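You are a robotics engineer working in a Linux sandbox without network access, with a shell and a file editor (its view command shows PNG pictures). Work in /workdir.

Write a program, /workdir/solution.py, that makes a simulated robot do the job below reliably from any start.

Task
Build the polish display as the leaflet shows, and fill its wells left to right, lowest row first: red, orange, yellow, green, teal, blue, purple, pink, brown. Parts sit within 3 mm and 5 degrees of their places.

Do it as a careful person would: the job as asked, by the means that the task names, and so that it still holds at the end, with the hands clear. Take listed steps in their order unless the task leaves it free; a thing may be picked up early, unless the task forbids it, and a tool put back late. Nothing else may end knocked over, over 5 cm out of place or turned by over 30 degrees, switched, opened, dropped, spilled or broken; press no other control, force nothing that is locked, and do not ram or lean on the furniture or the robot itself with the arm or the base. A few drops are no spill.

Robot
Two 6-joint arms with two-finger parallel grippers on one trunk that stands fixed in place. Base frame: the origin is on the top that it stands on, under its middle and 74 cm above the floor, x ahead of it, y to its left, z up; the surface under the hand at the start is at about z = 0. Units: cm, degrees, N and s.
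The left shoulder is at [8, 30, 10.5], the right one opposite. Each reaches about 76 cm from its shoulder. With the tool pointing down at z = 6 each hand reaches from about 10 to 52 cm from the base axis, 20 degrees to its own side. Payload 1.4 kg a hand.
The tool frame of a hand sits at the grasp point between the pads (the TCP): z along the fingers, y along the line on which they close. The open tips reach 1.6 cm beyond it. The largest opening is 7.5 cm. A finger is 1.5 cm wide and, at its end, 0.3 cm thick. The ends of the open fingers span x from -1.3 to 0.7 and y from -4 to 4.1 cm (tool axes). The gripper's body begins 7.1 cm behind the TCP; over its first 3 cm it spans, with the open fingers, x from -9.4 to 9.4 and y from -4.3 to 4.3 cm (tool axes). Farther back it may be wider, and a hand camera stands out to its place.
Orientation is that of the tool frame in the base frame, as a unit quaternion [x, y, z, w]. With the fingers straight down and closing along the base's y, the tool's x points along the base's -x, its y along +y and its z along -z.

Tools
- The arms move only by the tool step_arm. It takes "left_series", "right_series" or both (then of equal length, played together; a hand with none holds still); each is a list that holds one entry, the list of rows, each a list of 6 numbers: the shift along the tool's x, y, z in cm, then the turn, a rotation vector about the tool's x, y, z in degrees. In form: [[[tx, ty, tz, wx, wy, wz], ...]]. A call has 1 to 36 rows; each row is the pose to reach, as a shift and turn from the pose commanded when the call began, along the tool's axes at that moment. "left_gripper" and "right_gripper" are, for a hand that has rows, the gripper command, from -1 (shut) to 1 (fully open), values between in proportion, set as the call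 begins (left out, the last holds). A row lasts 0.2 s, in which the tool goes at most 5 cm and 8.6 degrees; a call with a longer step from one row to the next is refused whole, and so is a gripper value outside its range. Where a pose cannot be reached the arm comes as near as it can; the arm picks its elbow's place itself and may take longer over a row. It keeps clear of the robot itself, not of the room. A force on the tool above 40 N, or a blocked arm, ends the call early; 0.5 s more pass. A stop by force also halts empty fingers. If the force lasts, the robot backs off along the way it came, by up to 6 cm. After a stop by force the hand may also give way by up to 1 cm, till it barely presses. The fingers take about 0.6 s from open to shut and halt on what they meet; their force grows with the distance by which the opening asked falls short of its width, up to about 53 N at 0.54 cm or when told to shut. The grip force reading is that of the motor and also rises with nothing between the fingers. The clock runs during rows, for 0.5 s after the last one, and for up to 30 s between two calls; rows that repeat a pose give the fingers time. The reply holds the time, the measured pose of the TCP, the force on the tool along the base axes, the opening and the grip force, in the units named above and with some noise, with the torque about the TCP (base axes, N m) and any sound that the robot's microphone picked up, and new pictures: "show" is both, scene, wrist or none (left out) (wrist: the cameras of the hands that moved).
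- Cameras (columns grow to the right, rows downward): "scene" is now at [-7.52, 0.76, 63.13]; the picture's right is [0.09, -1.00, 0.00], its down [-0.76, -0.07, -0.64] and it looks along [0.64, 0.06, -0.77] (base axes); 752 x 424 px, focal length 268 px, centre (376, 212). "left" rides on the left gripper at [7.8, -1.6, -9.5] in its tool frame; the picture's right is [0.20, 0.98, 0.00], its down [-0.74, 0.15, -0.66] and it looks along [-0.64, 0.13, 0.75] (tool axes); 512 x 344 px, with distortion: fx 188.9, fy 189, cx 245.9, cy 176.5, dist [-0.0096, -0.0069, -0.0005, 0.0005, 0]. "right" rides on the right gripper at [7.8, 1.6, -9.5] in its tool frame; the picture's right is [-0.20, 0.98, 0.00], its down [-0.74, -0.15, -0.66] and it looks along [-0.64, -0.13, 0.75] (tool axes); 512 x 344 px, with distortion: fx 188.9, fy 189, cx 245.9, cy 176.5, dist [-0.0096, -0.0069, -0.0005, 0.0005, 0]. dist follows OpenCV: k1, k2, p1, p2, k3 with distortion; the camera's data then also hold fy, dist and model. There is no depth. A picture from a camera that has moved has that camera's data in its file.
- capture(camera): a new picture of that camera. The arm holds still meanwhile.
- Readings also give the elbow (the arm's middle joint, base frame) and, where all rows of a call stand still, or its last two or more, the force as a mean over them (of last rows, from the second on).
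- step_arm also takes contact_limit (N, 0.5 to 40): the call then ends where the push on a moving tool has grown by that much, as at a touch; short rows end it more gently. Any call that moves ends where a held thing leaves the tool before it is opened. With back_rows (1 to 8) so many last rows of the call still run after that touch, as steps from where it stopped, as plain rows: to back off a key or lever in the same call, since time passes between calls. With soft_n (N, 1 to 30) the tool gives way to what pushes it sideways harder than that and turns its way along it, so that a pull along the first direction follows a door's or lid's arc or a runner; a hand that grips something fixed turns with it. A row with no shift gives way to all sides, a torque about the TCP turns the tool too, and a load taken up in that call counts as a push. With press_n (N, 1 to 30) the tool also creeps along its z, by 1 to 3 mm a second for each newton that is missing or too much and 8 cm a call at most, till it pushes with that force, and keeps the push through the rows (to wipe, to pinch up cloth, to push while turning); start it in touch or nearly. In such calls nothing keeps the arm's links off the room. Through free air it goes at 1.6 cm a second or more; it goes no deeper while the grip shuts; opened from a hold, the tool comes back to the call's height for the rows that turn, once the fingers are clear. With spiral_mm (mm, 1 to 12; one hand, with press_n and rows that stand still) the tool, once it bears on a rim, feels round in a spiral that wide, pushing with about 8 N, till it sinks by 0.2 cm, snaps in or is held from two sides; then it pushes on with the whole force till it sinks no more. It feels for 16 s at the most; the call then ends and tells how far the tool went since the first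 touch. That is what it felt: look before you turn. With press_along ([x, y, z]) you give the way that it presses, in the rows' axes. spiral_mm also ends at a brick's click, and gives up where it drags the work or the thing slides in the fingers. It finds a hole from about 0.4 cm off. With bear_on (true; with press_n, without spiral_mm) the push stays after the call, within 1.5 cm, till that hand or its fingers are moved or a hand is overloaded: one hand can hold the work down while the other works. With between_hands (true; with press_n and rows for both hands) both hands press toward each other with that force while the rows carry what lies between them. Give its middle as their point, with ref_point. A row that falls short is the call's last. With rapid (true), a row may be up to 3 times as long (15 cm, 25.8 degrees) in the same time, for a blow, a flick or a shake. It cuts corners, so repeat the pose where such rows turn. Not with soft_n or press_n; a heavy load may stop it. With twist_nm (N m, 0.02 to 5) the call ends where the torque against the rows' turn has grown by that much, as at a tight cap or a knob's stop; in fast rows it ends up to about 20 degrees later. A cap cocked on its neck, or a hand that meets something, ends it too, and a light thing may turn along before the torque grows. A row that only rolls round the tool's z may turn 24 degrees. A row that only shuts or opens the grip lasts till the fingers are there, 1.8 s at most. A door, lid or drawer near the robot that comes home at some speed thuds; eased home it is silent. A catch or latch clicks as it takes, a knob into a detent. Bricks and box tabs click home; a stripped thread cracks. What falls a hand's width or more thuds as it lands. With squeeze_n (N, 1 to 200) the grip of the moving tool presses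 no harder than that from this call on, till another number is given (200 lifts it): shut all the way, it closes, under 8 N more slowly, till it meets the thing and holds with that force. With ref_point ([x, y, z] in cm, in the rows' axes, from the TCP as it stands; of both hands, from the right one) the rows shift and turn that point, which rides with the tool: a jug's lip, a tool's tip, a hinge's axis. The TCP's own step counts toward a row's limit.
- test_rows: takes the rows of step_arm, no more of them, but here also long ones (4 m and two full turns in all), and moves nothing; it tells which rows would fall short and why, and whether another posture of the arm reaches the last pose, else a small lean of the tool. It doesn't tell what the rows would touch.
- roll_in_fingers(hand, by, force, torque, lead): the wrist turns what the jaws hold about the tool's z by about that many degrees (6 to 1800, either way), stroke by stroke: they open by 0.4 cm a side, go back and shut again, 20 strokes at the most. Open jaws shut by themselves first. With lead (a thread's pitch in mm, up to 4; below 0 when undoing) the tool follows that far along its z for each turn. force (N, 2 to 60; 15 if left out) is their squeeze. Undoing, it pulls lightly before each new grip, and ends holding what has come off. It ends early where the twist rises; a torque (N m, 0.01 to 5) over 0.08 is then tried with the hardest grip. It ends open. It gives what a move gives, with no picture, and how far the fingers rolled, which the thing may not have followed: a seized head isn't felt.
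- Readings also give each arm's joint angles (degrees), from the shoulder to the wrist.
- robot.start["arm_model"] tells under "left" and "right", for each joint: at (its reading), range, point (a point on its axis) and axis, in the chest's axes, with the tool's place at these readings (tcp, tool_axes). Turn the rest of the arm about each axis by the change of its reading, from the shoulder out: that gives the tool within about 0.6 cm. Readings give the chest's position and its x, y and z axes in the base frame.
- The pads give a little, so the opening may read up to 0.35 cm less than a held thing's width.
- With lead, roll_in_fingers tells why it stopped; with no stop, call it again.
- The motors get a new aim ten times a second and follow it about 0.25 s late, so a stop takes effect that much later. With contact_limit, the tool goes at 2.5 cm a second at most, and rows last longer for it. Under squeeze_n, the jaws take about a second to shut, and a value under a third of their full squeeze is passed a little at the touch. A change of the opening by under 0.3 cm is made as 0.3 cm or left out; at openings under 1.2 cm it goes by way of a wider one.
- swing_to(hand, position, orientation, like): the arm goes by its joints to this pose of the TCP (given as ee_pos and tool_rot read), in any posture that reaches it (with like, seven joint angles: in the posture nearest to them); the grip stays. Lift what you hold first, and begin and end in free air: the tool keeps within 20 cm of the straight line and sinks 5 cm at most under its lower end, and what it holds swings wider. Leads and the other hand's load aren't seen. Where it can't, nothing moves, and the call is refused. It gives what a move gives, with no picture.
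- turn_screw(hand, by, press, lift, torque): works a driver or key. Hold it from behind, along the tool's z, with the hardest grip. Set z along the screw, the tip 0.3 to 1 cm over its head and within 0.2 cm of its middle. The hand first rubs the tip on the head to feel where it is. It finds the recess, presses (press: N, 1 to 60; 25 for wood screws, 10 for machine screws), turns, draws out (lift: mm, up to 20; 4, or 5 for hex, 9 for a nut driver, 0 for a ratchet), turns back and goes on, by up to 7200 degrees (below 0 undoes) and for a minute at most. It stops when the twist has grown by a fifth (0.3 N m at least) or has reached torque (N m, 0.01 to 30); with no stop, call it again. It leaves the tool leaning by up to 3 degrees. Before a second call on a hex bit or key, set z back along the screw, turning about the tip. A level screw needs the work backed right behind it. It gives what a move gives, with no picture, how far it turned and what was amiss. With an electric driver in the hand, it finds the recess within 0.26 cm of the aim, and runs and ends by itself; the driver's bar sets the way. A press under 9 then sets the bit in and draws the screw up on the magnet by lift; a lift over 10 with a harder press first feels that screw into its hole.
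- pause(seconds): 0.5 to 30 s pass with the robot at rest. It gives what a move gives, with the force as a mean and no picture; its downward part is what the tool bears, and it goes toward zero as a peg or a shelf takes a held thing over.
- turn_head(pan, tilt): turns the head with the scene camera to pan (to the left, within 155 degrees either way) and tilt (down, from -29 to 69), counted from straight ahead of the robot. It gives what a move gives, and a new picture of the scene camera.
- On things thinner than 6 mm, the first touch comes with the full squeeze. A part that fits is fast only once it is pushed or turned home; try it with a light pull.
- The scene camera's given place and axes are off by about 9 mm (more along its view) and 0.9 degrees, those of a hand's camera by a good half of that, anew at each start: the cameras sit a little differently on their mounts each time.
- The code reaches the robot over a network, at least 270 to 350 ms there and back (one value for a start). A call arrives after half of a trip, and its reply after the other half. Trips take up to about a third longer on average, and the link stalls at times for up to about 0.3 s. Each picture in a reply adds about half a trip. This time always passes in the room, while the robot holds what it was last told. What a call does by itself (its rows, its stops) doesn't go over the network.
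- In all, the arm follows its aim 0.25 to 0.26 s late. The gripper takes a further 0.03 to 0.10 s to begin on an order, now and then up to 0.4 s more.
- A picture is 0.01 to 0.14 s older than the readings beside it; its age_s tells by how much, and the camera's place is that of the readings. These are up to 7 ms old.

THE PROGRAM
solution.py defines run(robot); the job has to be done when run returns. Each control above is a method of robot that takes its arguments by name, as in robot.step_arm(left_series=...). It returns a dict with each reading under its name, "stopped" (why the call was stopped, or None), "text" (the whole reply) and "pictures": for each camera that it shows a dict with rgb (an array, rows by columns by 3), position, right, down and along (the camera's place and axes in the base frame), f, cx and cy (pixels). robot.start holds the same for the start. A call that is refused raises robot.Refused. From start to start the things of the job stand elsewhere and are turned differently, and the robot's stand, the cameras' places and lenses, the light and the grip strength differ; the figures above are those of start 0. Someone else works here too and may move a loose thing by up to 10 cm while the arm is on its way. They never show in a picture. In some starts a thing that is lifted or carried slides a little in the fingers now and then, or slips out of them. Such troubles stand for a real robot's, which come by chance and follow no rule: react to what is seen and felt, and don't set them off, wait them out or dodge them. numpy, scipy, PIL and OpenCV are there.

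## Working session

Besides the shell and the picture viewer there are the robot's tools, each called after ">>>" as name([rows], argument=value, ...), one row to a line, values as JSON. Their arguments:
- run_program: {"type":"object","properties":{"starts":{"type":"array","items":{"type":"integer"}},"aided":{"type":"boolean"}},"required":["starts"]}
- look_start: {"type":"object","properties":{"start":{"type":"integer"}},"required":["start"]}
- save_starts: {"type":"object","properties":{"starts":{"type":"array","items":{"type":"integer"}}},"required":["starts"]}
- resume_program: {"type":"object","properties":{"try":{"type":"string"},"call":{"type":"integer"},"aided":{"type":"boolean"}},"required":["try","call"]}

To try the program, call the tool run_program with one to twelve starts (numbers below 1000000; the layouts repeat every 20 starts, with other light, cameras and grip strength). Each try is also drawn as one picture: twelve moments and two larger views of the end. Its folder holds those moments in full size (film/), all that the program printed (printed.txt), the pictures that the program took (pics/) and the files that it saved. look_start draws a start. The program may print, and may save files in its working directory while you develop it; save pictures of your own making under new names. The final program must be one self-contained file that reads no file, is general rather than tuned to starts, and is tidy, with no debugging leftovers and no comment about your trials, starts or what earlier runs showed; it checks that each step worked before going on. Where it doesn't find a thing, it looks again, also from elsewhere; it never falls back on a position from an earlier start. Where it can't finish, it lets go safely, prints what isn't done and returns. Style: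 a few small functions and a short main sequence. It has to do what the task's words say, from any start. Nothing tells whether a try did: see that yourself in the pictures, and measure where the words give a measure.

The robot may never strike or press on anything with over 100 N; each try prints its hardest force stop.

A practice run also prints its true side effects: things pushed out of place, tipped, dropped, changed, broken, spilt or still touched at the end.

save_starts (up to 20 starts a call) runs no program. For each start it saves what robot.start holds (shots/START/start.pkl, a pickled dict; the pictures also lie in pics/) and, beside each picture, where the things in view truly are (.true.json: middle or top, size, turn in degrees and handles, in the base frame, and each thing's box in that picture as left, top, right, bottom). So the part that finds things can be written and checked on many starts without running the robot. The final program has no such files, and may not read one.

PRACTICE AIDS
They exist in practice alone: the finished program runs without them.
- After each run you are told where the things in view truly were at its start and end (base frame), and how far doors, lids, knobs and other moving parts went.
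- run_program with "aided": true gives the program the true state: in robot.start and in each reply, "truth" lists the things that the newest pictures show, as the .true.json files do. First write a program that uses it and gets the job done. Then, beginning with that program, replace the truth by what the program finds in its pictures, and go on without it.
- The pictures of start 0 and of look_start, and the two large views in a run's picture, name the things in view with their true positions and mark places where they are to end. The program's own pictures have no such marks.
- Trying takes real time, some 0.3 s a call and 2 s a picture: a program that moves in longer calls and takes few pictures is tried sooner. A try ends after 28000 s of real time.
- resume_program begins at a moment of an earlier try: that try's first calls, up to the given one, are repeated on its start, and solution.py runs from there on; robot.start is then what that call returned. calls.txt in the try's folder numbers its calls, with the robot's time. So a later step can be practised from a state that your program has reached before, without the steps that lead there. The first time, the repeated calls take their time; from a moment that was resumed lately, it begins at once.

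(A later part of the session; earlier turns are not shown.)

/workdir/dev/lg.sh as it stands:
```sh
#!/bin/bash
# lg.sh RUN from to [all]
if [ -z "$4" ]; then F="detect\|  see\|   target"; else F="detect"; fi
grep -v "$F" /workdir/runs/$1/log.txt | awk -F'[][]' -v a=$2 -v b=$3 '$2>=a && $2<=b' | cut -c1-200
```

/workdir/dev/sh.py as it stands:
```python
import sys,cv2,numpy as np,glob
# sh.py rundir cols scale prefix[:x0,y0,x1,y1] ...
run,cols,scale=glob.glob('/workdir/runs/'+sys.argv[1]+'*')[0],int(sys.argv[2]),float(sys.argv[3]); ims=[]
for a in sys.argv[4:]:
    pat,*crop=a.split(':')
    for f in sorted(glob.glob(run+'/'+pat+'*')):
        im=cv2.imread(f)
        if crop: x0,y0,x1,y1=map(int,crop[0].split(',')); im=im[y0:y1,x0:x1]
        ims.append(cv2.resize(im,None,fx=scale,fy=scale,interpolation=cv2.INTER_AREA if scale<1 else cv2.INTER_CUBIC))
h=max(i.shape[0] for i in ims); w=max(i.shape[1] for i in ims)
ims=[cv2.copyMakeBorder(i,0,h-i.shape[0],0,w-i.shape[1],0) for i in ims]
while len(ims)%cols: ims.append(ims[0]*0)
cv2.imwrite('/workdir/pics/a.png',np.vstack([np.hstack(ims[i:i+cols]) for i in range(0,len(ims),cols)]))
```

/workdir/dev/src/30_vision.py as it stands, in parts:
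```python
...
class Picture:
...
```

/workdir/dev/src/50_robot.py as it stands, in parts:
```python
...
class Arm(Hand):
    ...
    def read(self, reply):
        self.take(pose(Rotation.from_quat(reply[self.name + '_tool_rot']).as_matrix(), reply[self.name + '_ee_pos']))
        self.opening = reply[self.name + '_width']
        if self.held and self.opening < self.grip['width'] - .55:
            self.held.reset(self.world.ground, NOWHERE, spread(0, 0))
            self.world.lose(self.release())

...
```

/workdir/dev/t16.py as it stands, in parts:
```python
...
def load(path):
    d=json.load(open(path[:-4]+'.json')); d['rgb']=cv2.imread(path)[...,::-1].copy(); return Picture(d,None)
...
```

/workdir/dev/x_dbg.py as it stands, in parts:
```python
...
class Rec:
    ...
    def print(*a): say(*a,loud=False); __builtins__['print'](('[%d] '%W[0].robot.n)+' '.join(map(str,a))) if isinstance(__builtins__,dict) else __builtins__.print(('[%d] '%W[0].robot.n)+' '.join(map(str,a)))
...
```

View /workdir/runs/039_start14/film.png

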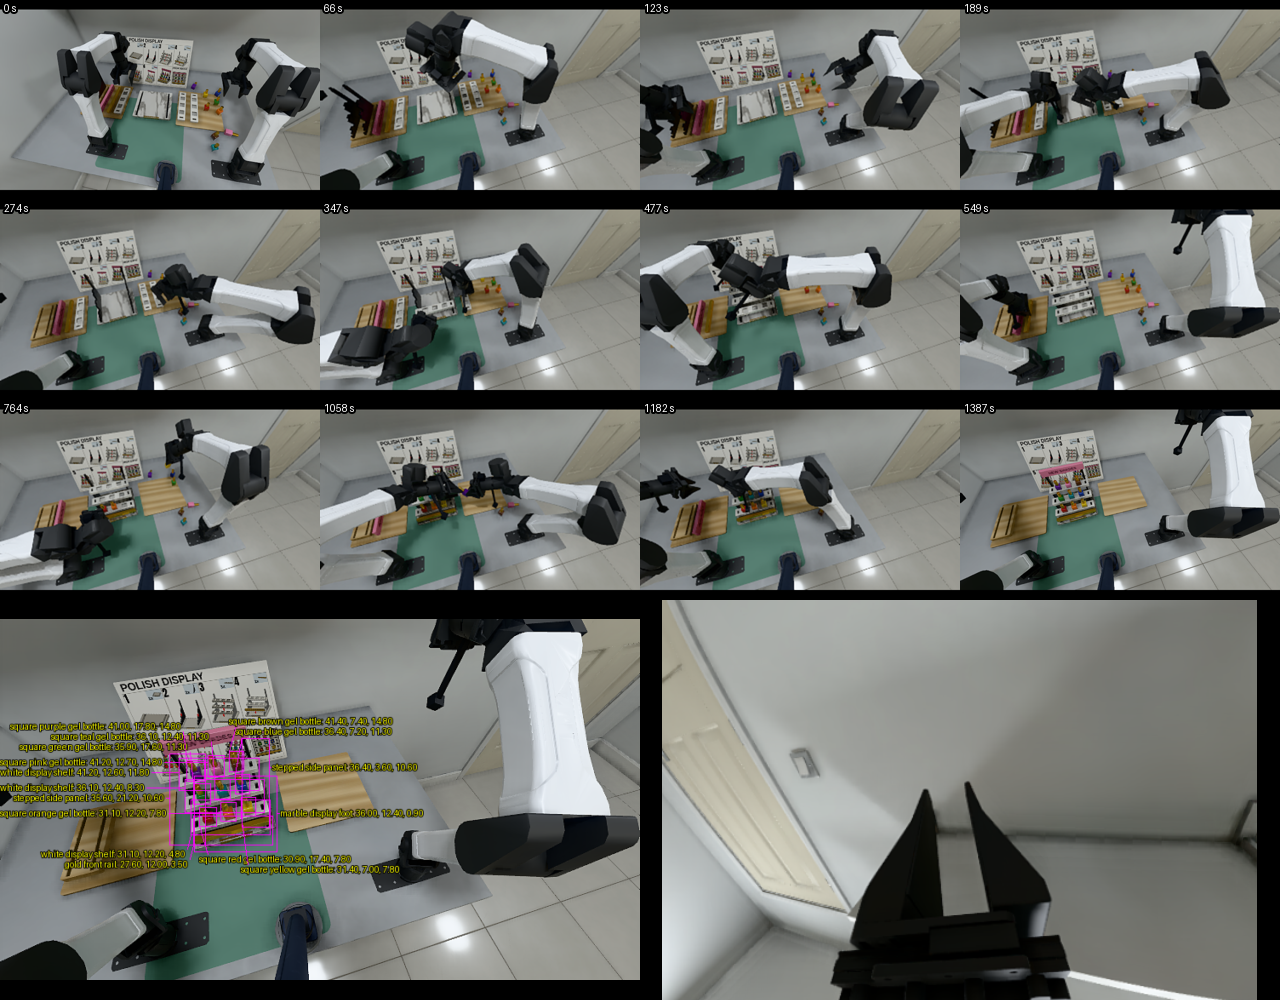

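>>> run_program(starts=[20,21,23,25], aided=true)

```text
start 20: the program ran to its end; ended at 1395 s after 474 calls; force stops 0; side effects: none; picture: runs/040_start20/film.png
truly, at the start (base frame, cm): marble display foot middle [34.3, 9.0, 0.9], turned -90.0 degrees; stepped side panel middle [30.6, 47.5, 11.0], turned -94.0 degrees; stepped side panel middle [30.3, 42.1, 11.0], turned -94.0 degrees; white display shelf middle [29.3, 27.0, 1.6], turned -4.0 degrees; square red gel bottle middle [37.3, -24.2, 4.0], turned -90.0 degrees; square orange gel bottle middle [30.6, -31.0, 4.0], turned -173.0 degrees; square yellow gel bottle middle [49.8, -25.0, 4.0], turned 151.0 degrees; white display shelf middle [37.3, -10.0, 1.6], turned 0.0 degrees; square green gel bottle middle [39.4, -30.3, 4.0], turned -123.0 degrees; square teal gel bottle middle [16.5, -13.1, 3.2], turned -173.0 degrees; square blue gel bottle middle [42.5, -24.2, 4.0], turned -90.0 degrees; white display shelf middle [39.1, -17.8, 1.6], turned 2.0 degrees; square purple gel bottle middle [53.3, -38.4, 1.3], turned -118.0 degrees; square pink gel bottle middle [32.1, -24.2, 4.0], turned -90.0 degrees; square brown gel bottle middle [24.7, -20.2, 4.0], turned 47.0 degrees; gold front rail middle [29.7, 32.5, 1.7], turned -4.0 degrees
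truly, at the end (base frame, cm): marble display foot middle [34.3, 9.0, 0.9], turned -90.0 degrees; stepped side panel middle [34.3, 0.2, 10.6], turned -90.0 degrees; stepped side panel middle [34.3, 17.8, 10.6], turned -90.0 degrees; white display shelf middle [39.4, 9.0, 11.8], turned -90.0 degrees; square red gel bottle middle [29.5, 14.2, 7.8], turned 0.0 degrees; square orange gel bottle middle [29.5, 9.0, 7.8], turned -89.0 degrees; square yellow gel bottle middle [29.4, 3.8, 7.8], turned -179.0 degrees; white display shelf middle [34.4, 9.0, 8.3], turned 90.0 degrees; square green gel bottle middle [34.4, 14.2, 11.3], turned 0.0 degrees; square teal gel bottle middle [34.4, 9.0, 11.3], turned -88.0 degrees; square blue gel bottle middle [34.4, 3.8, 11.3], turned 0.0 degrees; white display shelf middle [29.4, 9.0, 4.8], turned 90.0 degrees; square purple gel bottle middle [39.5, 14.2, 14.8], turned 0.0 degrees; square pink gel bottle middle [39.5, 9.0, 14.8], turned 1.0 degrees; square brown gel bottle middle [39.5, 3.8, 14.8], turned 91.0 degrees; gold front rail middle [25.9, 9.0, 3.5], turned -90.0 degrees
[328] Trying again: the purple bottle is not where it was.
[379] Trying again: the pink bottle is not where it was.
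[474] The display is built and filled.
[474] seated 16 misses 2 clock 1394.5 real 858 MB 389

start 21: the program ran to its end; ended at 1413 s after 473 calls; force stops 0; side effects: none; picture: runs/040_start21/film.png
truly, at the start (base frame, cm): marble display foot middle [37.9, 15.2, 0.9], turned -85.0 degrees; stepped side panel middle [36.7, 54.0, 11.0], turned -90.0 degrees; stepped side panel middle [36.6, 48.6, 11.0], turned -90.0 degrees; white display shelf middle [36.5, 33.4, 1.6], turned 0.0 degrees; square red gel bottle middle [55.1, -26.2, 1.3], turned 85.0 degrees; square orange gel bottle middle [32.1, -25.4, 4.0], turned -90.0 degrees; square yellow gel bottle middle [47.7, -19.2, 4.0], turned -90.0 degrees; white display shelf middle [36.4, -2.0, 1.6], turned 173.0 degrees; square green gel bottle middle [47.9, -32.3, 1.3], turned -159.0 degrees; square teal gel bottle middle [19.5, -11.0, 3.2], turned 6.0 degrees; square blue gel bottle middle [42.5, -19.2, 4.0], turned -90.0 degrees; white display shelf middle [37.3, -12.2, 1.6], turned 0.0 degrees; square purple gel bottle middle [37.3, -25.4, 4.0], turned -90.0 degrees; square pink gel bottle middle [32.1, -19.2, 4.0], turned -90.0 degrees; square brown gel bottle middle [14.3, -15.8, 3.2], turned -112.0 degrees; gold front rail middle [36.5, 39.0, 1.7], turned 0.0 degrees
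truly, at the end (base frame, cm): marble display foot middle [37.9, 15.2, 0.9], turned -85.0 degrees; stepped side panel middle [38.7, 6.5, 10.6], turned -85.0 degrees; stepped side panel middle [37.1, 24.0, 10.6], turned -85.0 degrees; white display shelf middle [43.0, 15.7, 11.8], turned -85.0 degrees; square red gel bottle middle [32.5, 19.9, 7.8], turned -175.0 degrees; square orange gel bottle middle [33.0, 14.7, 7.8], turned 5.0 degrees; square yellow gel bottle middle [33.5, 9.6, 7.8], turned 6.0 degrees; white display shelf middle [38.0, 15.2, 8.3], turned 95.0 degrees; square green gel bottle middle [37.5, 20.4, 11.3], turned -83.0 degrees; square teal gel bottle middle [38.0, 15.2, 11.3], turned 96.0 degrees; square blue gel bottle middle [38.5, 10.0, 11.3], turned 5.0 degrees; white display shelf middle [33.0, 14.8, 4.8], turned 95.0 degrees; square purple gel bottle middle [42.5, 20.8, 14.8], turned 6.0 degrees; square pink gel bottle middle [43.0, 15.7, 14.8], turned 5.0 degrees; square brown gel bottle middle [43.5, 10.5, 14.8], turned 6.0 degrees; gold front rail middle [29.5, 14.4, 3.5], turned -85.0 degrees
[208] Trying again: the red bottle did not go in.
[473] The display is built and filled.
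[473] seated 16 misses 1 clock 1413.1 real 895 MB 370

start 23: the program ran to its end; ended at 1469 s after 500 calls; force stops 0; side effects: none; picture: runs/040_start23/film.png
truly, at the start (base frame, cm): marble display foot middle [38.8, 16.1, 0.9], turned -96.0 degrees; stepped side panel middle [34.9, 54.0, 11.0], turned -91.0 degrees; stepped side panel middle [34.8, 48.6, 11.0], turned -91.0 degrees; white display shelf middle [34.6, 33.4, 1.6], turned -1.0 degrees; square red gel bottle middle [35.9, -15.2, 4.0], turned -86.0 degrees; square orange gel bottle middle [31.1, -21.7, 4.0], turned -86.0 degrees; square yellow gel bottle middle [51.7, -14.0, 3.2], turned 88.0 degrees; white display shelf middle [35.0, -1.0, 1.6], turned 4.0 degrees; square green gel bottle middle [45.0, -21.7, 4.0], turned 162.0 degrees; square teal gel bottle middle [24.8, -24.8, 4.0], turned -23.0 degrees; square blue gel bottle middle [41.1, -14.9, 4.0], turned -86.0 degrees; white display shelf middle [35.5, -8.2, 1.6], turned 4.0 degrees; square purple gel bottle middle [34.3, -28.4, 1.3], turned -14.0 degrees; square pink gel bottle middle [30.7, -15.5, 4.0], turned -86.0 degrees; square brown gel bottle middle [12.8, -9.8, 3.2], turned -11.0 degrees; gold front rail middle [34.7, 39.0, 1.7], turned -1.0 degrees
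truly, at the end (base frame, cm): marble display foot middle [38.8, 16.1, 0.9], turned -96.0 degrees; stepped side panel middle [37.9, 7.3, 10.6], turned -96.0 degrees; stepped side panel middle [39.7, 24.8, 10.6], turned -96.0 degrees; white display shelf middle [43.9, 15.5, 11.8], turned -96.0 degrees; square red gel bottle middle [34.5, 21.7, 7.8], turned -7.0 degrees; square orange gel bottle middle [34.0, 16.6, 7.8], turned -6.0 degrees; square yellow gel bottle middle [33.4, 11.4, 7.8], turned 174.0 degrees; white display shelf middle [38.9, 16.0, 8.3], turned -96.0 degrees; square green gel bottle middle [39.5, 21.2, 11.3], turned 86.0 degrees; square teal gel bottle middle [39.0, 16.0, 11.3], turned 84.0 degrees; square blue gel bottle middle [38.4, 10.9, 11.3], turned -5.0 degrees; white display shelf middle [33.9, 16.5, 4.8], turned 84.0 degrees; square purple gel bottle middle [44.5, 20.7, 14.8], turned 174.0 degrees; square pink gel bottle middle [44.0, 15.6, 14.8], turned -6.0 degrees; square brown gel bottle middle [43.4, 10.4, 14.8], turned 85.0 degrees; gold front rail middle [30.4, 16.9, 3.5], turned -96.0 degrees
[500] The display is built and filled.
[500] seated 16 misses 0 clock 1468.5 real 918 MB 370

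start 25: the program ran to its end; ended at 1483 s after 507 calls; force stops 0; side effects: none; picture: runs/040_start25/film.png
truly, at the start (base frame, cm): marble display foot middle [35.3, 1.4, 0.9], turned -88.0 degrees; stepped side panel middle [35.7, 45.6, 11.0], turned -87.0 degrees; stepped side panel middle [35.9, 40.2, 11.0], turned -87.0 degrees; white display shelf middle [28.9, 25.6, 1.6], turned -178.0 degrees; square red gel bottle middle [36.9, -29.4, 4.0], turned -87.0 degrees; square orange gel bottle middle [32.0, -35.8, 4.0], turned -87.0 degrees; square yellow gel bottle middle [54.8, -29.5, 1.3], turned -97.0 degrees; white display shelf middle [36.3, -15.2, 1.6], turned 3.0 degrees; square green gel bottle middle [47.7, -42.7, 1.3], turned 178.0 degrees; square teal gel bottle middle [15.9, -20.3, 3.2], turned 164.0 degrees; square blue gel bottle middle [44.7, -29.9, 4.0], turned -103.0 degrees; white display shelf middle [36.6, -22.4, 1.6], turned 3.0 degrees; square purple gel bottle middle [37.2, -35.6, 4.0], turned -87.0 degrees; square pink gel bottle middle [31.7, -29.6, 4.0], turned -87.0 degrees; square brown gel bottle middle [17.9, -33.1, 3.2], turned -118.0 degrees; gold front rail middle [36.4, 30.6, 1.7], turned 3.0 degrees
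truly, at the end (base frame, cm): marble display foot middle [35.3, 1.4, 0.9], turned -88.0 degrees; stepped side panel middle [35.6, -7.4, 10.6], turned -88.0 degrees; stepped side panel middle [35.0, 10.2, 10.6], turned -88.0 degrees; white display shelf middle [40.4, 1.6, 11.8], turned 92.0 degrees; square red gel bottle middle [30.2, 6.4, 7.8], turned 2.0 degrees; square orange gel bottle middle [30.4, 1.2, 7.8], turned 3.0 degrees; square yellow gel bottle middle [30.6, -4.0, 7.8], turned -88.0 degrees; white display shelf middle [30.4, 1.2, 4.8], turned 92.0 degrees; square green gel bottle middle [35.3, 6.5, 11.3], turned 2.0 degrees; square teal gel bottle middle [35.4, 1.3, 11.3], turned -87.0 degrees; square blue gel bottle middle [35.6, -3.9, 11.3], turned -88.0 degrees; white display shelf middle [35.4, 1.4, 8.3], turned 92.0 degrees; square purple gel bottle middle [40.3, 6.7, 14.8], turned 3.0 degrees; square pink gel bottle middle [40.4, 1.6, 14.8], turned -87.0 degrees; square brown gel bottle middle [40.6, -3.7, 14.8], turned 3.0 degrees; gold front rail middle [26.9, 1.1, 3.5], turned -88.0 degrees
[90] Trying again: the fingers met something at the shelf.
[268] Trying again: that grip cannot bring the yellow bottle to its seat.
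[365] Trying again: the right arm was stopped on its way.
[507] The display is built and filled.
[507] seated 16 misses 3 clock 1483.0 real 928 MB 368
```

```bash
cd /workdir; dev/lg.sh 040_start20 320 392 all | grep -v "misfit\|confirm"; echo; dev/lg.sh 040_start21 196 222; echo;  dev/lg.sh 040_start25 78 100 all; echo; dev/lg.sh 040_start25 250 290;  dev/lg.sh 040_start25 355 380
```

```text
[322]   see left shel 0.89 shel 0.74 side 0.91 shel 0.82 rail 0.90 side 0.91 foot 0.43 blue 0.86 blue 0.70 blue 0.74 blue 0.67 blue 0.69
[322]   see right side 0.84 rail 0.87 shel 0.76 shel 0.77 shel 0.81 side 0.94 foot 0.84 blue 0.69 blue 0.72 blue 0.74 blue 0.70 blue 0.72
[322]    target blue bottle [  0.72 129.  ] T[34.3, 3.8, 11.3] y0 t0 d[-0.05 -0.16 -0.02] t0
[322]   -> plan_pick right 2.6/105@(-1.5,0.0,1.1) 1s
[322] close_in right purple bottle 2.6/105@(-1.5,0.0,1.1)
[325]   see right purp 0.80
[325]    target purple bottle [ 0.74 93.  ] T[53.3, -38.4, 1.3] y-118 t91 d[-0.24 -0.38 -0.24] t91
[327]   see right purp 0.00 purp 0.00 purp 0.00 purp 0.49 purp 0.47
[327]    target purple bottle [ 0. 89.] T[45.9, -39.1, 1.3] y-118 t91 d[ 7.16  0.32 -0.24] t91
[328]   !! close_in the purple bottle is not where it was
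[328] Trying again: the purple bottle is not where it was.
[328] search
[334]   see right 
[334]   -> plan_pick right 2.6/105@(-1.5,0.0,2.0) 1s
[334] close_in right purple bottle 2.6/105@(-1.5,0.0,2.0)
[336]   see right purp 0.75 purp 0.73 purp 0.74 purp 0.76 purp 0.74
[336]    target purple bottle [ 0.69 94.  ] T[45.9, -39.1, 1.3] y-118 t91 d[-0.25 -0.27 -0.26] t90
[338]   see right purp 0.79
[338]    target purple bottle [ 0.72 91.  ] T[45.9, -39.1, 1.3] y-118 t91 d[-0.29 -0.34 -0.24] t90
[340]   see right purp 0.71 purp 0.75 purp 0.71 purp 0.71 purp 0.72
[340]    target purple bottle [ 0.65 87.  ] T[45.9, -39.1, 1.3] y-118 t91 d[-0.29 -0.34 -0.23] t90
[341]   -> close_in w 2.49 err [ 0.04  0.03 -0.07 -0.13 -0.    0.16] T[45.9, -39.0, 1.3] y-118 t92 d[-0.29 -0.44 -0.23] t90 6s
[342] hand_over right [ 17. -14.  30. -60.  61.   5.]
[343] close_in left purple bottle c1.4/45@(-0.0,0.5,5.4)
[345]   see left rail 0.85 shel 0.78 shel 0.82 shel 0.89 side 0.98 side 0.81 foot 0.62 purp 0.94
[345]   see right rail 0.88 shel 0.86 side 0.90 shel 0.36 foot 0.77 purp 0.59
[345]    target purple bottle [  0.71 131.  ] T[28.9, -6.4, 14.5] y-18 t52 d[-0.09 -0.19  0.05] t52
[347]   see left rail 0.84 shel 0.73 shel 0.90 side 0.74 shel 0.94 foot 0.65 purp 0.99
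[347]   see right rail 0.88 shel 0.86 side 0.95 shel 0.44 foot 0.68 purp 0.58
[347]    target purple bottle [  0.73 131.  ] T[28.9, -6.4, 14.5] y-18 t52 d[-0.1  -0.19  0.05] t52
[349]   see left rail 0.82 shel 0.72 shel 0.89 side 0.79 foot 0.75 purp 0.96
[349]   see right rail 0.88 shel 0.86 side 0.94 shel 0.34 foot 0.68 purp 0.53
[349]    target purple bottle [  0.71 121.  ] T[28.9, -6.4, 14.5] y-18 t52 d[-0.08 -0.18  0.05] t52
[351]   see left shel 0.75 rail 0.83 shel 0.85 side 0.73 foot 0.75 purp 0.95
[351]   see right rail 0.88 shel 0.86 side 0.93 shel 0.36 foot 0.72 purp 0.54
[351]    target purple bottle [  0.72 120.  ] T[28.9, -6.4, 14.5] y-18 t52 d[-0.08 -0.17  0.05] t52
[352]   -> close_in w 1.39 err [-0.01  0.01  0.01  0.09  0.43 -0.03] T[28.9, -6.4, 14.5] y-18 t52 d[-0.09 -0.16  0.07] t52 16s
[354] insert left purple bottle
[359]   see left shel 0.86 side 0.94 side 0.94 purp 0.80
[359]   see right shel 0.74 side 0.94 shel 0.80 shel 0.67 side 0.92 rail 0.88 foot 0.59 purp 0.93
[359]    target purple bottle [  0.82 140.  ] T[39.4, 14.1, 18.7] y2 t10 d[ 0.08 -0.16 -0.12] t10
[361]   see left shel 0.78 side 0.96 side 0.94 foot 0.40 purp 0.79
[361]   see right shel 0.78 side 0.95 shel 0.76 shel 0.63 rail 0.87 side 0.93 foot 0.60 purp 0.91
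[361]    target purple bottle [  0.82 154.  ] T[39.2, 14.0, 17.3] y1 t11 d[ 0.16 -0.18 -0.16] t10
[363]   see left shel 0.80 side 0.95 side 0.93 purp 0.77
[363]   see right shel 0.78 side 0.96 shel 0.76 shel 0.68 rail 0.90 side 0.94 foot 0.60 purp 0.90
[363]    target purple bottle [  0.8 153. ] T[39.3, 14.0, 17.4] y1 t11 d[ 0.17 -0.1  -0.16] t10
[366]   see left shel 0.81 side 0.93 side 0.98 shel 0.75 purp 0.85
[366]   see right shel 0.83 side 0.96 shel 0.81 shel 0.67 rail 0.89 side 0.94 foot 0.58 purp 0.77
[366]    target purple bottle [  0.75 108.  ] T[39.4, 14.2, 14.8] y0 t1 d[ 0.11 -0.24 -0.04] t0
[369]   see left shel 0.86 side 0.94 side 0.94 shel 0.62 purp 0.77 purp 0.76 purp 0.79 purp 0.77 purp 0.77
[369]   see right shel 0.83 side 0.95 shel 0.78 side 0.93 rail 0.89 shel 0.68 foot 0.51 purp 0.82 purp 0.80 purp 0.73 purp 0.77 purp 0.78
[369]    target purple bottle [  0.76 162.  ] T[39.4, 14.2, 14.8] y0 t0 d[ 0.01 -0.26 -0.09] t0
[369]   -> plan_pick left 2.6/45@(-0.0,0.8,3.2) 1s
[369] close_in left pink bottle 2.6/45@(-0.0,0.8,3.2)
[372]   see left brow 0.73 pink 0.78
[372]    target pink bottle [ 0.71 83.  ] T[32.1, -24.2, 4.0] y-90 t0 d[-0.32 -0.22 -0.04] t0
[374]   see left brow 0.68 pink 0.56 pink 0.63 pink 0.63 pink 0.66 pink 0.66
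[374]    target pink bottle [ 0.51 88.  ] T[32.1, -24.2, 4.0] y-90 t0 d[-0.33 -0.16 -0.01] t0
[376]   see left brow 0.65 pink 0.48 pink 0.44 pink 0.46 pink 0.46 pink 0.46
[376]    target pink bottle [ 0.44 93.  ] T[32.1, -24.2, 4.0] y-90 t0 d[-0.33 -0.12  0.01] t0
[378]   see left brow 0.67 pink 0.33 pink 0.38 pink 0.40 pink 0.38 pink 0.40
[378]    target pink bottle [ 0.3 77. ] T[32.1, -24.2, 4.0] y-90 t0 d[-0.34 -0.12  0.01] t0
[379]   !! close_in the pink bottle is not where it was
[379] Trying again: the pink bottle is not where it was.
[379] search
[387]   see right 
[387]   -> plan_pick left 2.6/45@(-0.0,0.8,3.2) 1s
[387] close_in left pink bottle 2.6/45@(-0.0,0.8,3.2)
[392]   see left brow 0.72 pink 0.77 pink 0.77 pink 0.70 pink 0.71 pink 0.72
[392]    target pink bottle [ 0.7 81. ] T[32.1, -24.2, 4.0] y-90 t0 d[-0.31 -0.26 -0.11] t0

[196]   -> close_in w 1.39 err [-0.03 -0.02  0.06  0.07  0.05  0.39] T[36.1, -11.8, 11.5] y-177 t70 d[-0.25  0.41 -0.04] t69 18s
[198] insert left red bottle
[206] STOP stopped in row 22 (left hand): the force on the tool changed by as much as was asked; the 
[207]   -> misfit [0.28 1.07 2.05] [-0.18 -0.22  1.01 -1.02  1.96 90.5 ] T[32.3, 19.7, 8.8] y-178 t5 d[-0.43  0.49  0.07] t2 0s
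[208]   !! insert the red bottle did not go in
[208] Trying again: the red bottle did not go in.
[208] insert left red bottle
[216]   -> misfit [0.26 0.04 0.85] [ 0.22  0.1   0.02 -0.08 -0.15 90.83] T[32.6, 20.0, 7.8] y-176 t2 d[-0.41  0.43  0.08] t0 0s
[219]   -> misfit [ 0.03 -0.    0.03] [ 0.01 -0.02 -0.01  0.03  0.01  0.01] T[32.5, 19.9, 7.8] y-175 t0 d[-0.49  0.4   0.05] t0 0s
[219]   -> confirm OK 1s
[219]   -> plan_pick left 2.6/45@(0.8,0.0,3.2) 2s
[219] close_in left orange bottle 2.6/45@(0.8,0.0,3.2)

[81]   see right side 0.78 foot 0.86 shel 1.00 red 0.76 oran 0.82 blue 0.56 blue 0.49 blue 0.45 blue 0.56 blue 0.54 purp 0.73 pink 0.75 shel 1.00
[81]    target shelf [  0.96 199.  ] T[36.6, -22.4, 1.6] y3 t0 d[ 0.27 -0.03 -0.05] t0
[83]   see right side 0.91 foot 0.94 shel 0.99 red 0.69 oran 0.74 blue 0.45 purp 0.77 pink 0.56 shel 0.91
[83]    target shelf [  0.87 196.  ] T[36.6, -22.4, 1.6] y3 t0 d[ 0.28 -0.02 -0.05] t0
[85]   see right side 0.89 foot 0.92 shel 0.98 red 0.81 oran 0.65 purp 0.72 pink 0.50 pink 0.48 pink 0.48 pink 0.42 pink 0.43 shel 0.87
[85]    target shelf [  0.84 196.  ] T[36.6, -22.4, 1.6] y3 t0 d[ 0.29 -0.02 -0.06] t0
[87]   see right side 0.91 foot 0.94 shel 0.96 red 0.74 oran 0.65 purp 0.69 pink 0.44 pink 0.48 pink 0.45 pink 0.45 pink 0.43 shel 0.83
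[87]    target shelf [  0.8 196. ] T[36.6, -22.4, 1.6] y3 t0 d[ 0.28 -0.02 -0.05] t0
[89]   see right side 0.91 foot 0.94 shel 0.99 red 0.70 oran 0.67 purp 0.78 pink 0.46 pink 0.47 pink 0.48 pink 0.47 pink 0.46 shel 0.83
[89]    target shelf [  0.8 196. ] T[36.6, -22.4, 1.6] y3 t0 d[ 0.28 -0.01 -0.05] t0
[90]   !! close_in the fingers met something at the shelf
[90] Trying again: the fingers met something at the shelf.
[90]   -> plan_pick right 4.2/15@(0.0,-0.3,2.1) 0s
[90] close_in right shelf 4.2/15@(0.0,-0.3,2.1)
[92]   see right side 0.80 side 0.96 foot 0.80 shel 0.99 red 0.73 shel 0.97
[92]    target shelf [  0.93 198.  ] T[36.3, -15.2, 1.6] y3 t0 d[ 0.22 -0.01 -0.05] t0
[94]   see right side 0.64 foot 0.87 shel 0.99 red 0.59 shel 0.91
[94]    target shelf [  0.88 198.  ] T[36.3, -15.2, 1.6] y3 t0 d[ 0.22 -0.01 -0.05] t0
[96]   see right side 0.72 foot 0.92 shel 0.87 red 0.55 shel 0.85
[96]    target shelf [  0.82 196.  ] T[36.3, -15.2, 1.6] y3 t0 d[ 0.22 -0.   -0.06] t0
[98]   see right side 0.74 foot 0.92 shel 0.88 red 0.55 shel 0.84
[98]    target shelf [  0.81 196.  ] T[36.3, -15.2, 1.6] y3 t0 d[ 0.23 -0.   -0.06] t0
[100]   see right side 0.74 foot 0.91 shel 0.88 red 0.53 red 0.56 red 0.50 red 0.50 red 0.50 shel 0.84
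[100]    target shelf [  0.81 196.  ] T[36.3, -15.2, 1.6] y3 t0 d[ 0.23 -0.   -0.06] t0

[250]   -> misfit [0.04 0.01 0.07] [-0.01  0.01  0.01 -0.06 -0.02  0.01] T[30.4, 1.2, 7.8] y2 t0 d[ 0.26 -0.04 -0.02] t0 0s
[250]   -> confirm OK 1s
[250]   -> plan_pick right 2.6/105@(-1.5,0.0,1.1) 2s
[250] close_in right yellow bottle 2.6/105@(-1.5,0.0,1.1)
[259]   -> close_in w 2.50 err [ 0.04 -0.01 -0.    0.48  0.24  0.05] T[54.9, -29.5, 1.3] y-97 t92 d[ 0.05 -0.11 -0.08] t91 11s
[260] put_down right
[268] Trying again: that grip cannot bring the yellow bottle to its seat.
[268]   -> plan_pick right 2.6/120@(-1.3,0.0,0.7) 2s
[268] close_in right yellow bottle 2.6/120@(-1.3,0.0,0.7)
[275]   -> close_in w 2.50 err [ 0.16 -0.01 -0.02  0.38  0.05 -0.34] T[10.9, 4.2, 1.3] y-3 t91 d[ 0.25 -0.1   0.15] t91 7s
[276] hand_over right [ 43. -25.  42. -73.  37.  19.]
[277] close_in left yellow bottle 2.6/15@(-0.0,0.3,3.5)
[284]   -> close_in w 2.50 err [0.08 0.01 0.15 0.34 0.4  0.  ] T[21.6, 0.7, 12.4] y-5 t56 d[ 0.31 -0.24  0.04] t56 14s
[286] insert left yellow bottle
[361]   -> misfit [ 0.05 -0.    0.38] [-0.01 -0.06 -0.01  0.24  0.18 89.74] T[35.5, 1.4, 11.3] y-87 t1 d[ 0.17 -0.11 -0.06] t0 0s
[364]   -> misfit [ 0.01 -0.02  0.02] [-0.   -0.01 -0.02 -0.02 -0.01  0.01] T[35.5, 1.4, 11.3] y-87 t0 d[ 0.16 -0.05 -0.06] t0 0s
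[364]   -> confirm OK 1s
[364]   -> plan_pick right 2.6/30@(-0.0,0.6,3.4) 1s
[364] close_in right blue bottle 2.6/30@(-0.0,0.6,3.4)
[365]   !! close_in the right arm was stopped on its way
[365] Trying again: the right arm was stopped on its way.
[365]   -> plan_pick right 2.6/30@(-0.0,0.6,3.4) 1s
[365] close_in right blue bottle 2.6/30@(-0.0,0.6,3.4)
[375]   -> close_in w 2.46 err [-0.14 -0.07 -0.02  0.21 -0.18 -0.07] T[44.6, -30.0, 4.0] y-100 t0 d[ 0.29  0.06 -0.04] t0 8s
[376] insert right blue bottle
```

```bash
cd /workdir && cat > dev/calls.py <<'E'
import pickle,sys,numpy as np
np.set_printoptions(precision=2,suppress=True,linewidth=200)
f=open('/workdir/runs/%s/rec.pkl'%sys.argv[1],'rb'); a,b=int(sys.argv[2]),int(sys.argv[3]); n=-1
while n<b:
    name,k,r=pickle.load(f); n+=1
    if n>=a and r:
        out=[]
        for s in ('left','right'):
            if s+'_series' in k:
                rows=np.array(k[s+'_series'][0]); out.append('%s %drows last %s pos %s F %s w %.2f j %s'%(s,len(rows),rows[-1],np.array(r[s+'_ee_pos']),np.array(r[s+'_wrist_force']),r[s+'_width'],np.array(r.get(s+'_joint angles',[])).round(0)))
        print(n,name,{a:b for a,b in k.items() if 'series' not in a},' | '.join(out),'STOP '+r['stopped'] if r['stopped'] else '')
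        if len(sys.argv)>4: print('    ',r['text'][:int(sys.argv[4])].replace('\n',' / '))
E
python3 dev/calls.py 040_start25 80 90; python3 dev/calls.py 040_start25 364 366 400; python3 dev/sh.py 040_start20 2 0.7 d372_left d378_left
```

```text
80 step_arm {'right_gripper': 0.4933333333333332} right 20rows last [ -1.8  -21.76   5.53  25.36  44.98  17.29] pos [ 33.76 -22.05  12.29] F [-5.3 -0.9 -2.6] w 5.60 j [ 16.   1.   0. 104.  63.  94.  14.] 
81 step_arm {'show': 'wrist'} right 2rows last [0. 0. 0. 0. 0. 0.] pos [ 33.77 -22.05  12.3 ] F [-2.1 -0.8 -0.7] w 5.60 j [ 16.   1.   0. 103.  63.  93.  14.] 
82 step_arm {'contact_limit': 12} right 7rows last [-0.25 -0.08  5.72  0.05 -0.01  0.24] pos [ 35.31 -22.28   6.8 ] F [-0.3  0.6  2.1] w 5.60 j [ 15.   6.   0. 111.  51.  93.  13.] 
83 step_arm {'show': 'wrist'} right 2rows last [0. 0. 0. 0. 0. 0.] pos [ 35.31 -22.28   6.79] F [0.5 0.6 0.2] w 5.60 j [ 15.   6.   0. 111.  51.  93.  13.] 
84 step_arm {'contact_limit': 12} right 5rows last [-0.09 -0.07  3.68 -0.06 -0.13  0.16] pos [ 36.18 -22.26   3.31] F [0.5 0.3 0.5] w 5.60 j [ 14.   9.   0. 115.  42.  93.  12.] 
85 step_arm {'show': 'wrist'} right 2rows last [0. 0. 0. 0. 0. 0.] pos [ 36.17 -22.26   3.3 ] F [-0.9 -0.1  1.4] w 5.60 j [ 14.   9.   0. 115.  42.  93.  12.] 
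86 step_arm {'contact_limit': 12} right 1rows last [-0.01 -0.06  0.14  0.05  0.04  0.12] pos [ 36.24 -22.33   3.1 ] F [3.4 0.9 0.4] w 5.60 j [ 14.  10.   0. 115.  42.  93.  12.] 
87 step_arm {'show': 'wrist'} right 2rows last [0. 0. 0. 0. 0. 0.] pos [ 36.23 -22.32   3.1 ] F [0.7 0.4 0.6] w 5.60 j [ 14.  10.   0. 115.  42.  93.  12.] 
88 step_arm {'contact_limit': 12} right 1rows last [ 0.   -0.05  0.08 -0.03 -0.03  0.16] pos [ 36.3  -22.31   3.08] F [-0.2  0.   1.1] w 5.60 j [ 14.  10.   0. 115.  42.  93.  12.] 
89 step_arm {'show': 'wrist'} right 2rows last [0. 0. 0. 0. 0. 0.] pos [ 36.3  -22.31   3.07] F [-0.4  0.5  0.7] w 5.60 j [ 14.  10.   0. 115.  42.  93.  12.] 
90 step_arm {} right 10rows last [ 0.21  0.45 -9.99  0.23 -0.37 -0.91] pos [ 33.8  -22.05  12.53] F [ 1.1 -0.4 -2.3] w 5.60 j [ 16.   1.   0. 103.  63.  94.  13.] 
364 step_arm {'show': 'wrist'} left 2rows last [0. 0. 0. 0. 0. 0.] pos [28.91  1.86 17.  ] F [ 1.4 -0.4 -1.3] w 3.30 j [ 62.   5.   0.  93.  59. 127.  53.] | right 2rows last [0. 0. 0. 0. 0. 0.] pos [17.13 -7.8  23.55] F [ 0.6 -0.4  1.2] w 4.00 j [ 50. -33.   0. 113.  54.  72.   8.] 
     clock: 1082.9 / left_ee_pos: [28.91, 1.86, 17.0] / left_tool_rot: [0.014, 0.932, 0.013, 0.361] / left_wrist_force: [1.4, -0.4, -1.3] / left_mean force: [0.65, -0.28, -1.09] / left_torque: [0.01, 0.01, -0.01] / left_width: 3.3 / left_finger_force: 0.0 / left_joint angles: [62.4, 5.1, 0.0, 93.4, 59.4, 127.2, 53.1] / left_elbow: [7.99, 26.1, 36.8] / right_ee_pos: [17.13, -7.8, 23.55] / right_tool_rot: [-0.385, 0.828, 0.31
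365 step_arm {'right_gripper': 0.06666666666666665} right 25rows last [  0.81 -23.64 -26.11  77.4  -47.5   43.49] pos [19.89 -9.22 24.07] F [-3.4  1.8 -1.1] w 4.00 j [ 44. -34.   0. 113.  54.  74.   8.] 
     clock: 1086.7 / left_ee_pos: [28.97, 1.84, 17.03] / left_tool_rot: [0.013, 0.932, 0.012, 0.362] / left_wrist_force: [1.7, -0.6, -0.2] / left_torque: [-0.05, 0.0, -0.02] / left_width: 3.3 / left_finger_force: 0.1 / left_joint angles: [62.3, 5.1, 0.0, 93.4, 59.3, 127.2, 53.1] / left_elbow: [8.0, 26.2, 36.8] / right_ee_pos: [19.89, -9.22, 24.07] / right_tool_rot: [-0.334, 0.845, 0.291, 0.299] / right_wrist_force: [-3.4, 1
366 step_arm {'right_gripper': 0.06666666666666665} right 6rows last [ 0.43  3.07 -6.41 -7.95  7.77  1.48] pos [ 15.58 -11.96  28.82] F [-1.2  0.7 -2.3] w 4.00 j [ 39. -31.   0.  97.  75.  63.   4.] 
     clock: 1090.2 / left_ee_pos: [28.95, 1.82, 17.04] / left_tool_rot: [0.013, 0.932, 0.012, 0.362] / left_wrist_force: [1.6, 0.2, -1.1] / left_torque: [-0.03, 0.01, -0.06] / left_width: 3.3 / left_finger_force: 0.0 / left_joint angles: [62.3, 5.1, 0.0, 93.4, 59.3, 127.2, 53.1] / left_elbow: [8.0, 26.2, 36.8] / right_ee_pos: [15.58, -11.96, 28.82] / right_tool_rot: [-0.352, 0.848, 0.328, 0.223] / right_wrist_force: [-1.2, 
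```

View /workdir/pics/a.png

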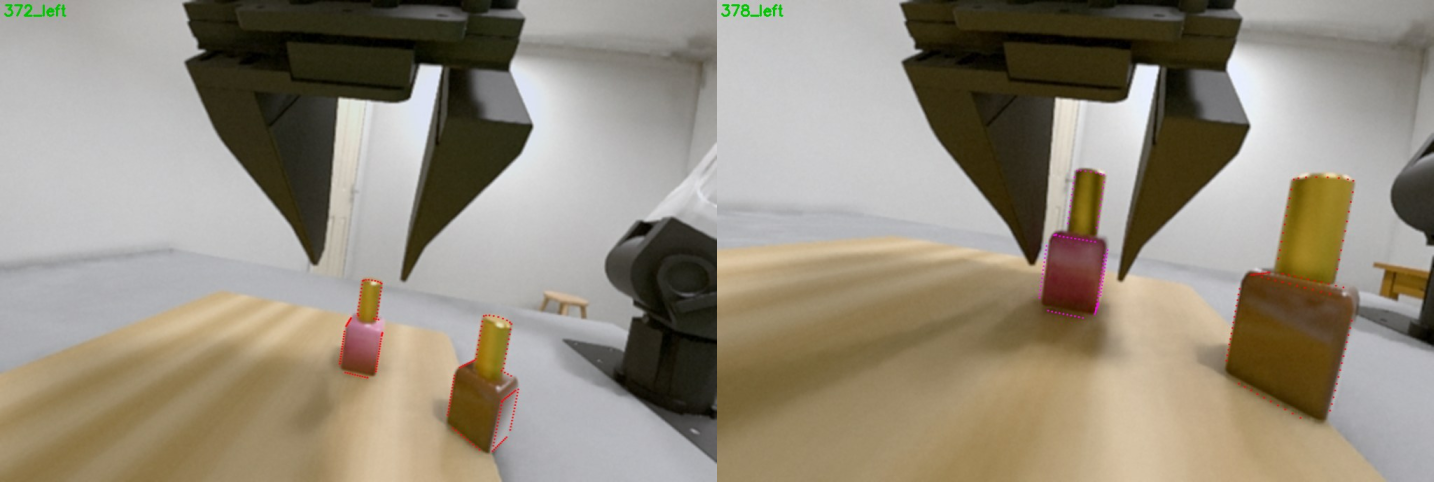

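```bash
cd /workdir && python3 dev/calls.py 040_start25 365 365 3000 | cut -c1-2500; python3 - <<'E'
import pickle,numpy as np,cv2
exec(open('/workdir/dev/lib.py').read())
f=open('/workdir/runs/040_start20/rec.pkl','rb'); n=-1
class C: 
    def pose(s): return np.eye(4)
while n<378:
    name,k,r=pickle.load(f); n+=1
    if n in (372,378):
        p=Picture(r['pictures']['left'],C(),np.zeros((1,6,4))); h=p.hsv[::-1,::-1]
        if n==378: print(h[172:222:6,256].round(2))
        else: print(h[232:266:5,258].round(2))
E
```

```text
365 step_arm {'right_gripper': 0.06666666666666665} right 25rows last [  0.81 -23.64 -26.11  77.4  -47.5   43.49] pos [19.89 -9.22 24.07] F [-3.4  1.8 -1.1] w 4.00 j [ 44. -34.   0. 113.  54.  74.   8.] 
     clock: 1086.7 / left_ee_pos: [28.97, 1.84, 17.03] / left_tool_rot: [0.013, 0.932, 0.012, 0.362] / left_wrist_force: [1.7, -0.6, -0.2] / left_torque: [-0.05, 0.0, -0.02] / left_width: 3.3 / left_finger_force: 0.1 / left_joint angles: [62.3, 5.1, 0.0, 93.4, 59.3, 127.2, 53.1] / left_elbow: [8.0, 26.2, 36.8] / right_ee_pos: [19.89, -9.22, 24.07] / right_tool_rot: [-0.334, 0.845, 0.291, 0.299] / right_wrist_force: [-3.4, 1.8, -1.1] / right_torque: [0.03, -0.3, 0.03] / right_width: 4.0 / right_finger_force: 1.2 / right_joint angles: [44.0, -33.5, 0.0, 112.7, 53.6, 73.7, 8.1] / right_elbow: [-2.99, -38.71, 32.47] / right hand out of reach, approached as far as the arm can: row 4 (row 4: the arm would meet the other arm; short by 0.8 cm and 2.0 degrees) / right joints allow a turn about the tool's z of: [0.0, -20.0] / chest position: [0.0, -0.0, 10.51] / chest axes: [[1.0, 0.0, 0.0], [0.0, 1.0, 0.0], [0.0, 0.0, 1.0]] / head pan, tilt: [-14.9, 54.9]
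[[340.66   0.42 175.39]
 [344.78   0.47 146.29]
 [351.41   0.51 137.98]
 [353.8    0.55 128.84]
 [  0.3    0.59 114.71]
 [  9.89   0.71  97.25]
 [ 18.1    0.83  81.46]]
[[348.66   0.69  78.14]
 [351.67   0.6   88.8 ]
 [357.02   0.5   91.47]
 [  5.73   0.6   90.58]
 [  5.28   0.7   84.36]
 [  1.45   0.78  73.7 ]
 [  2.78   0.81  68.38]
 [  6.44   0.9   52.39]
 [ 19.22   1.    37.3 ]]
```

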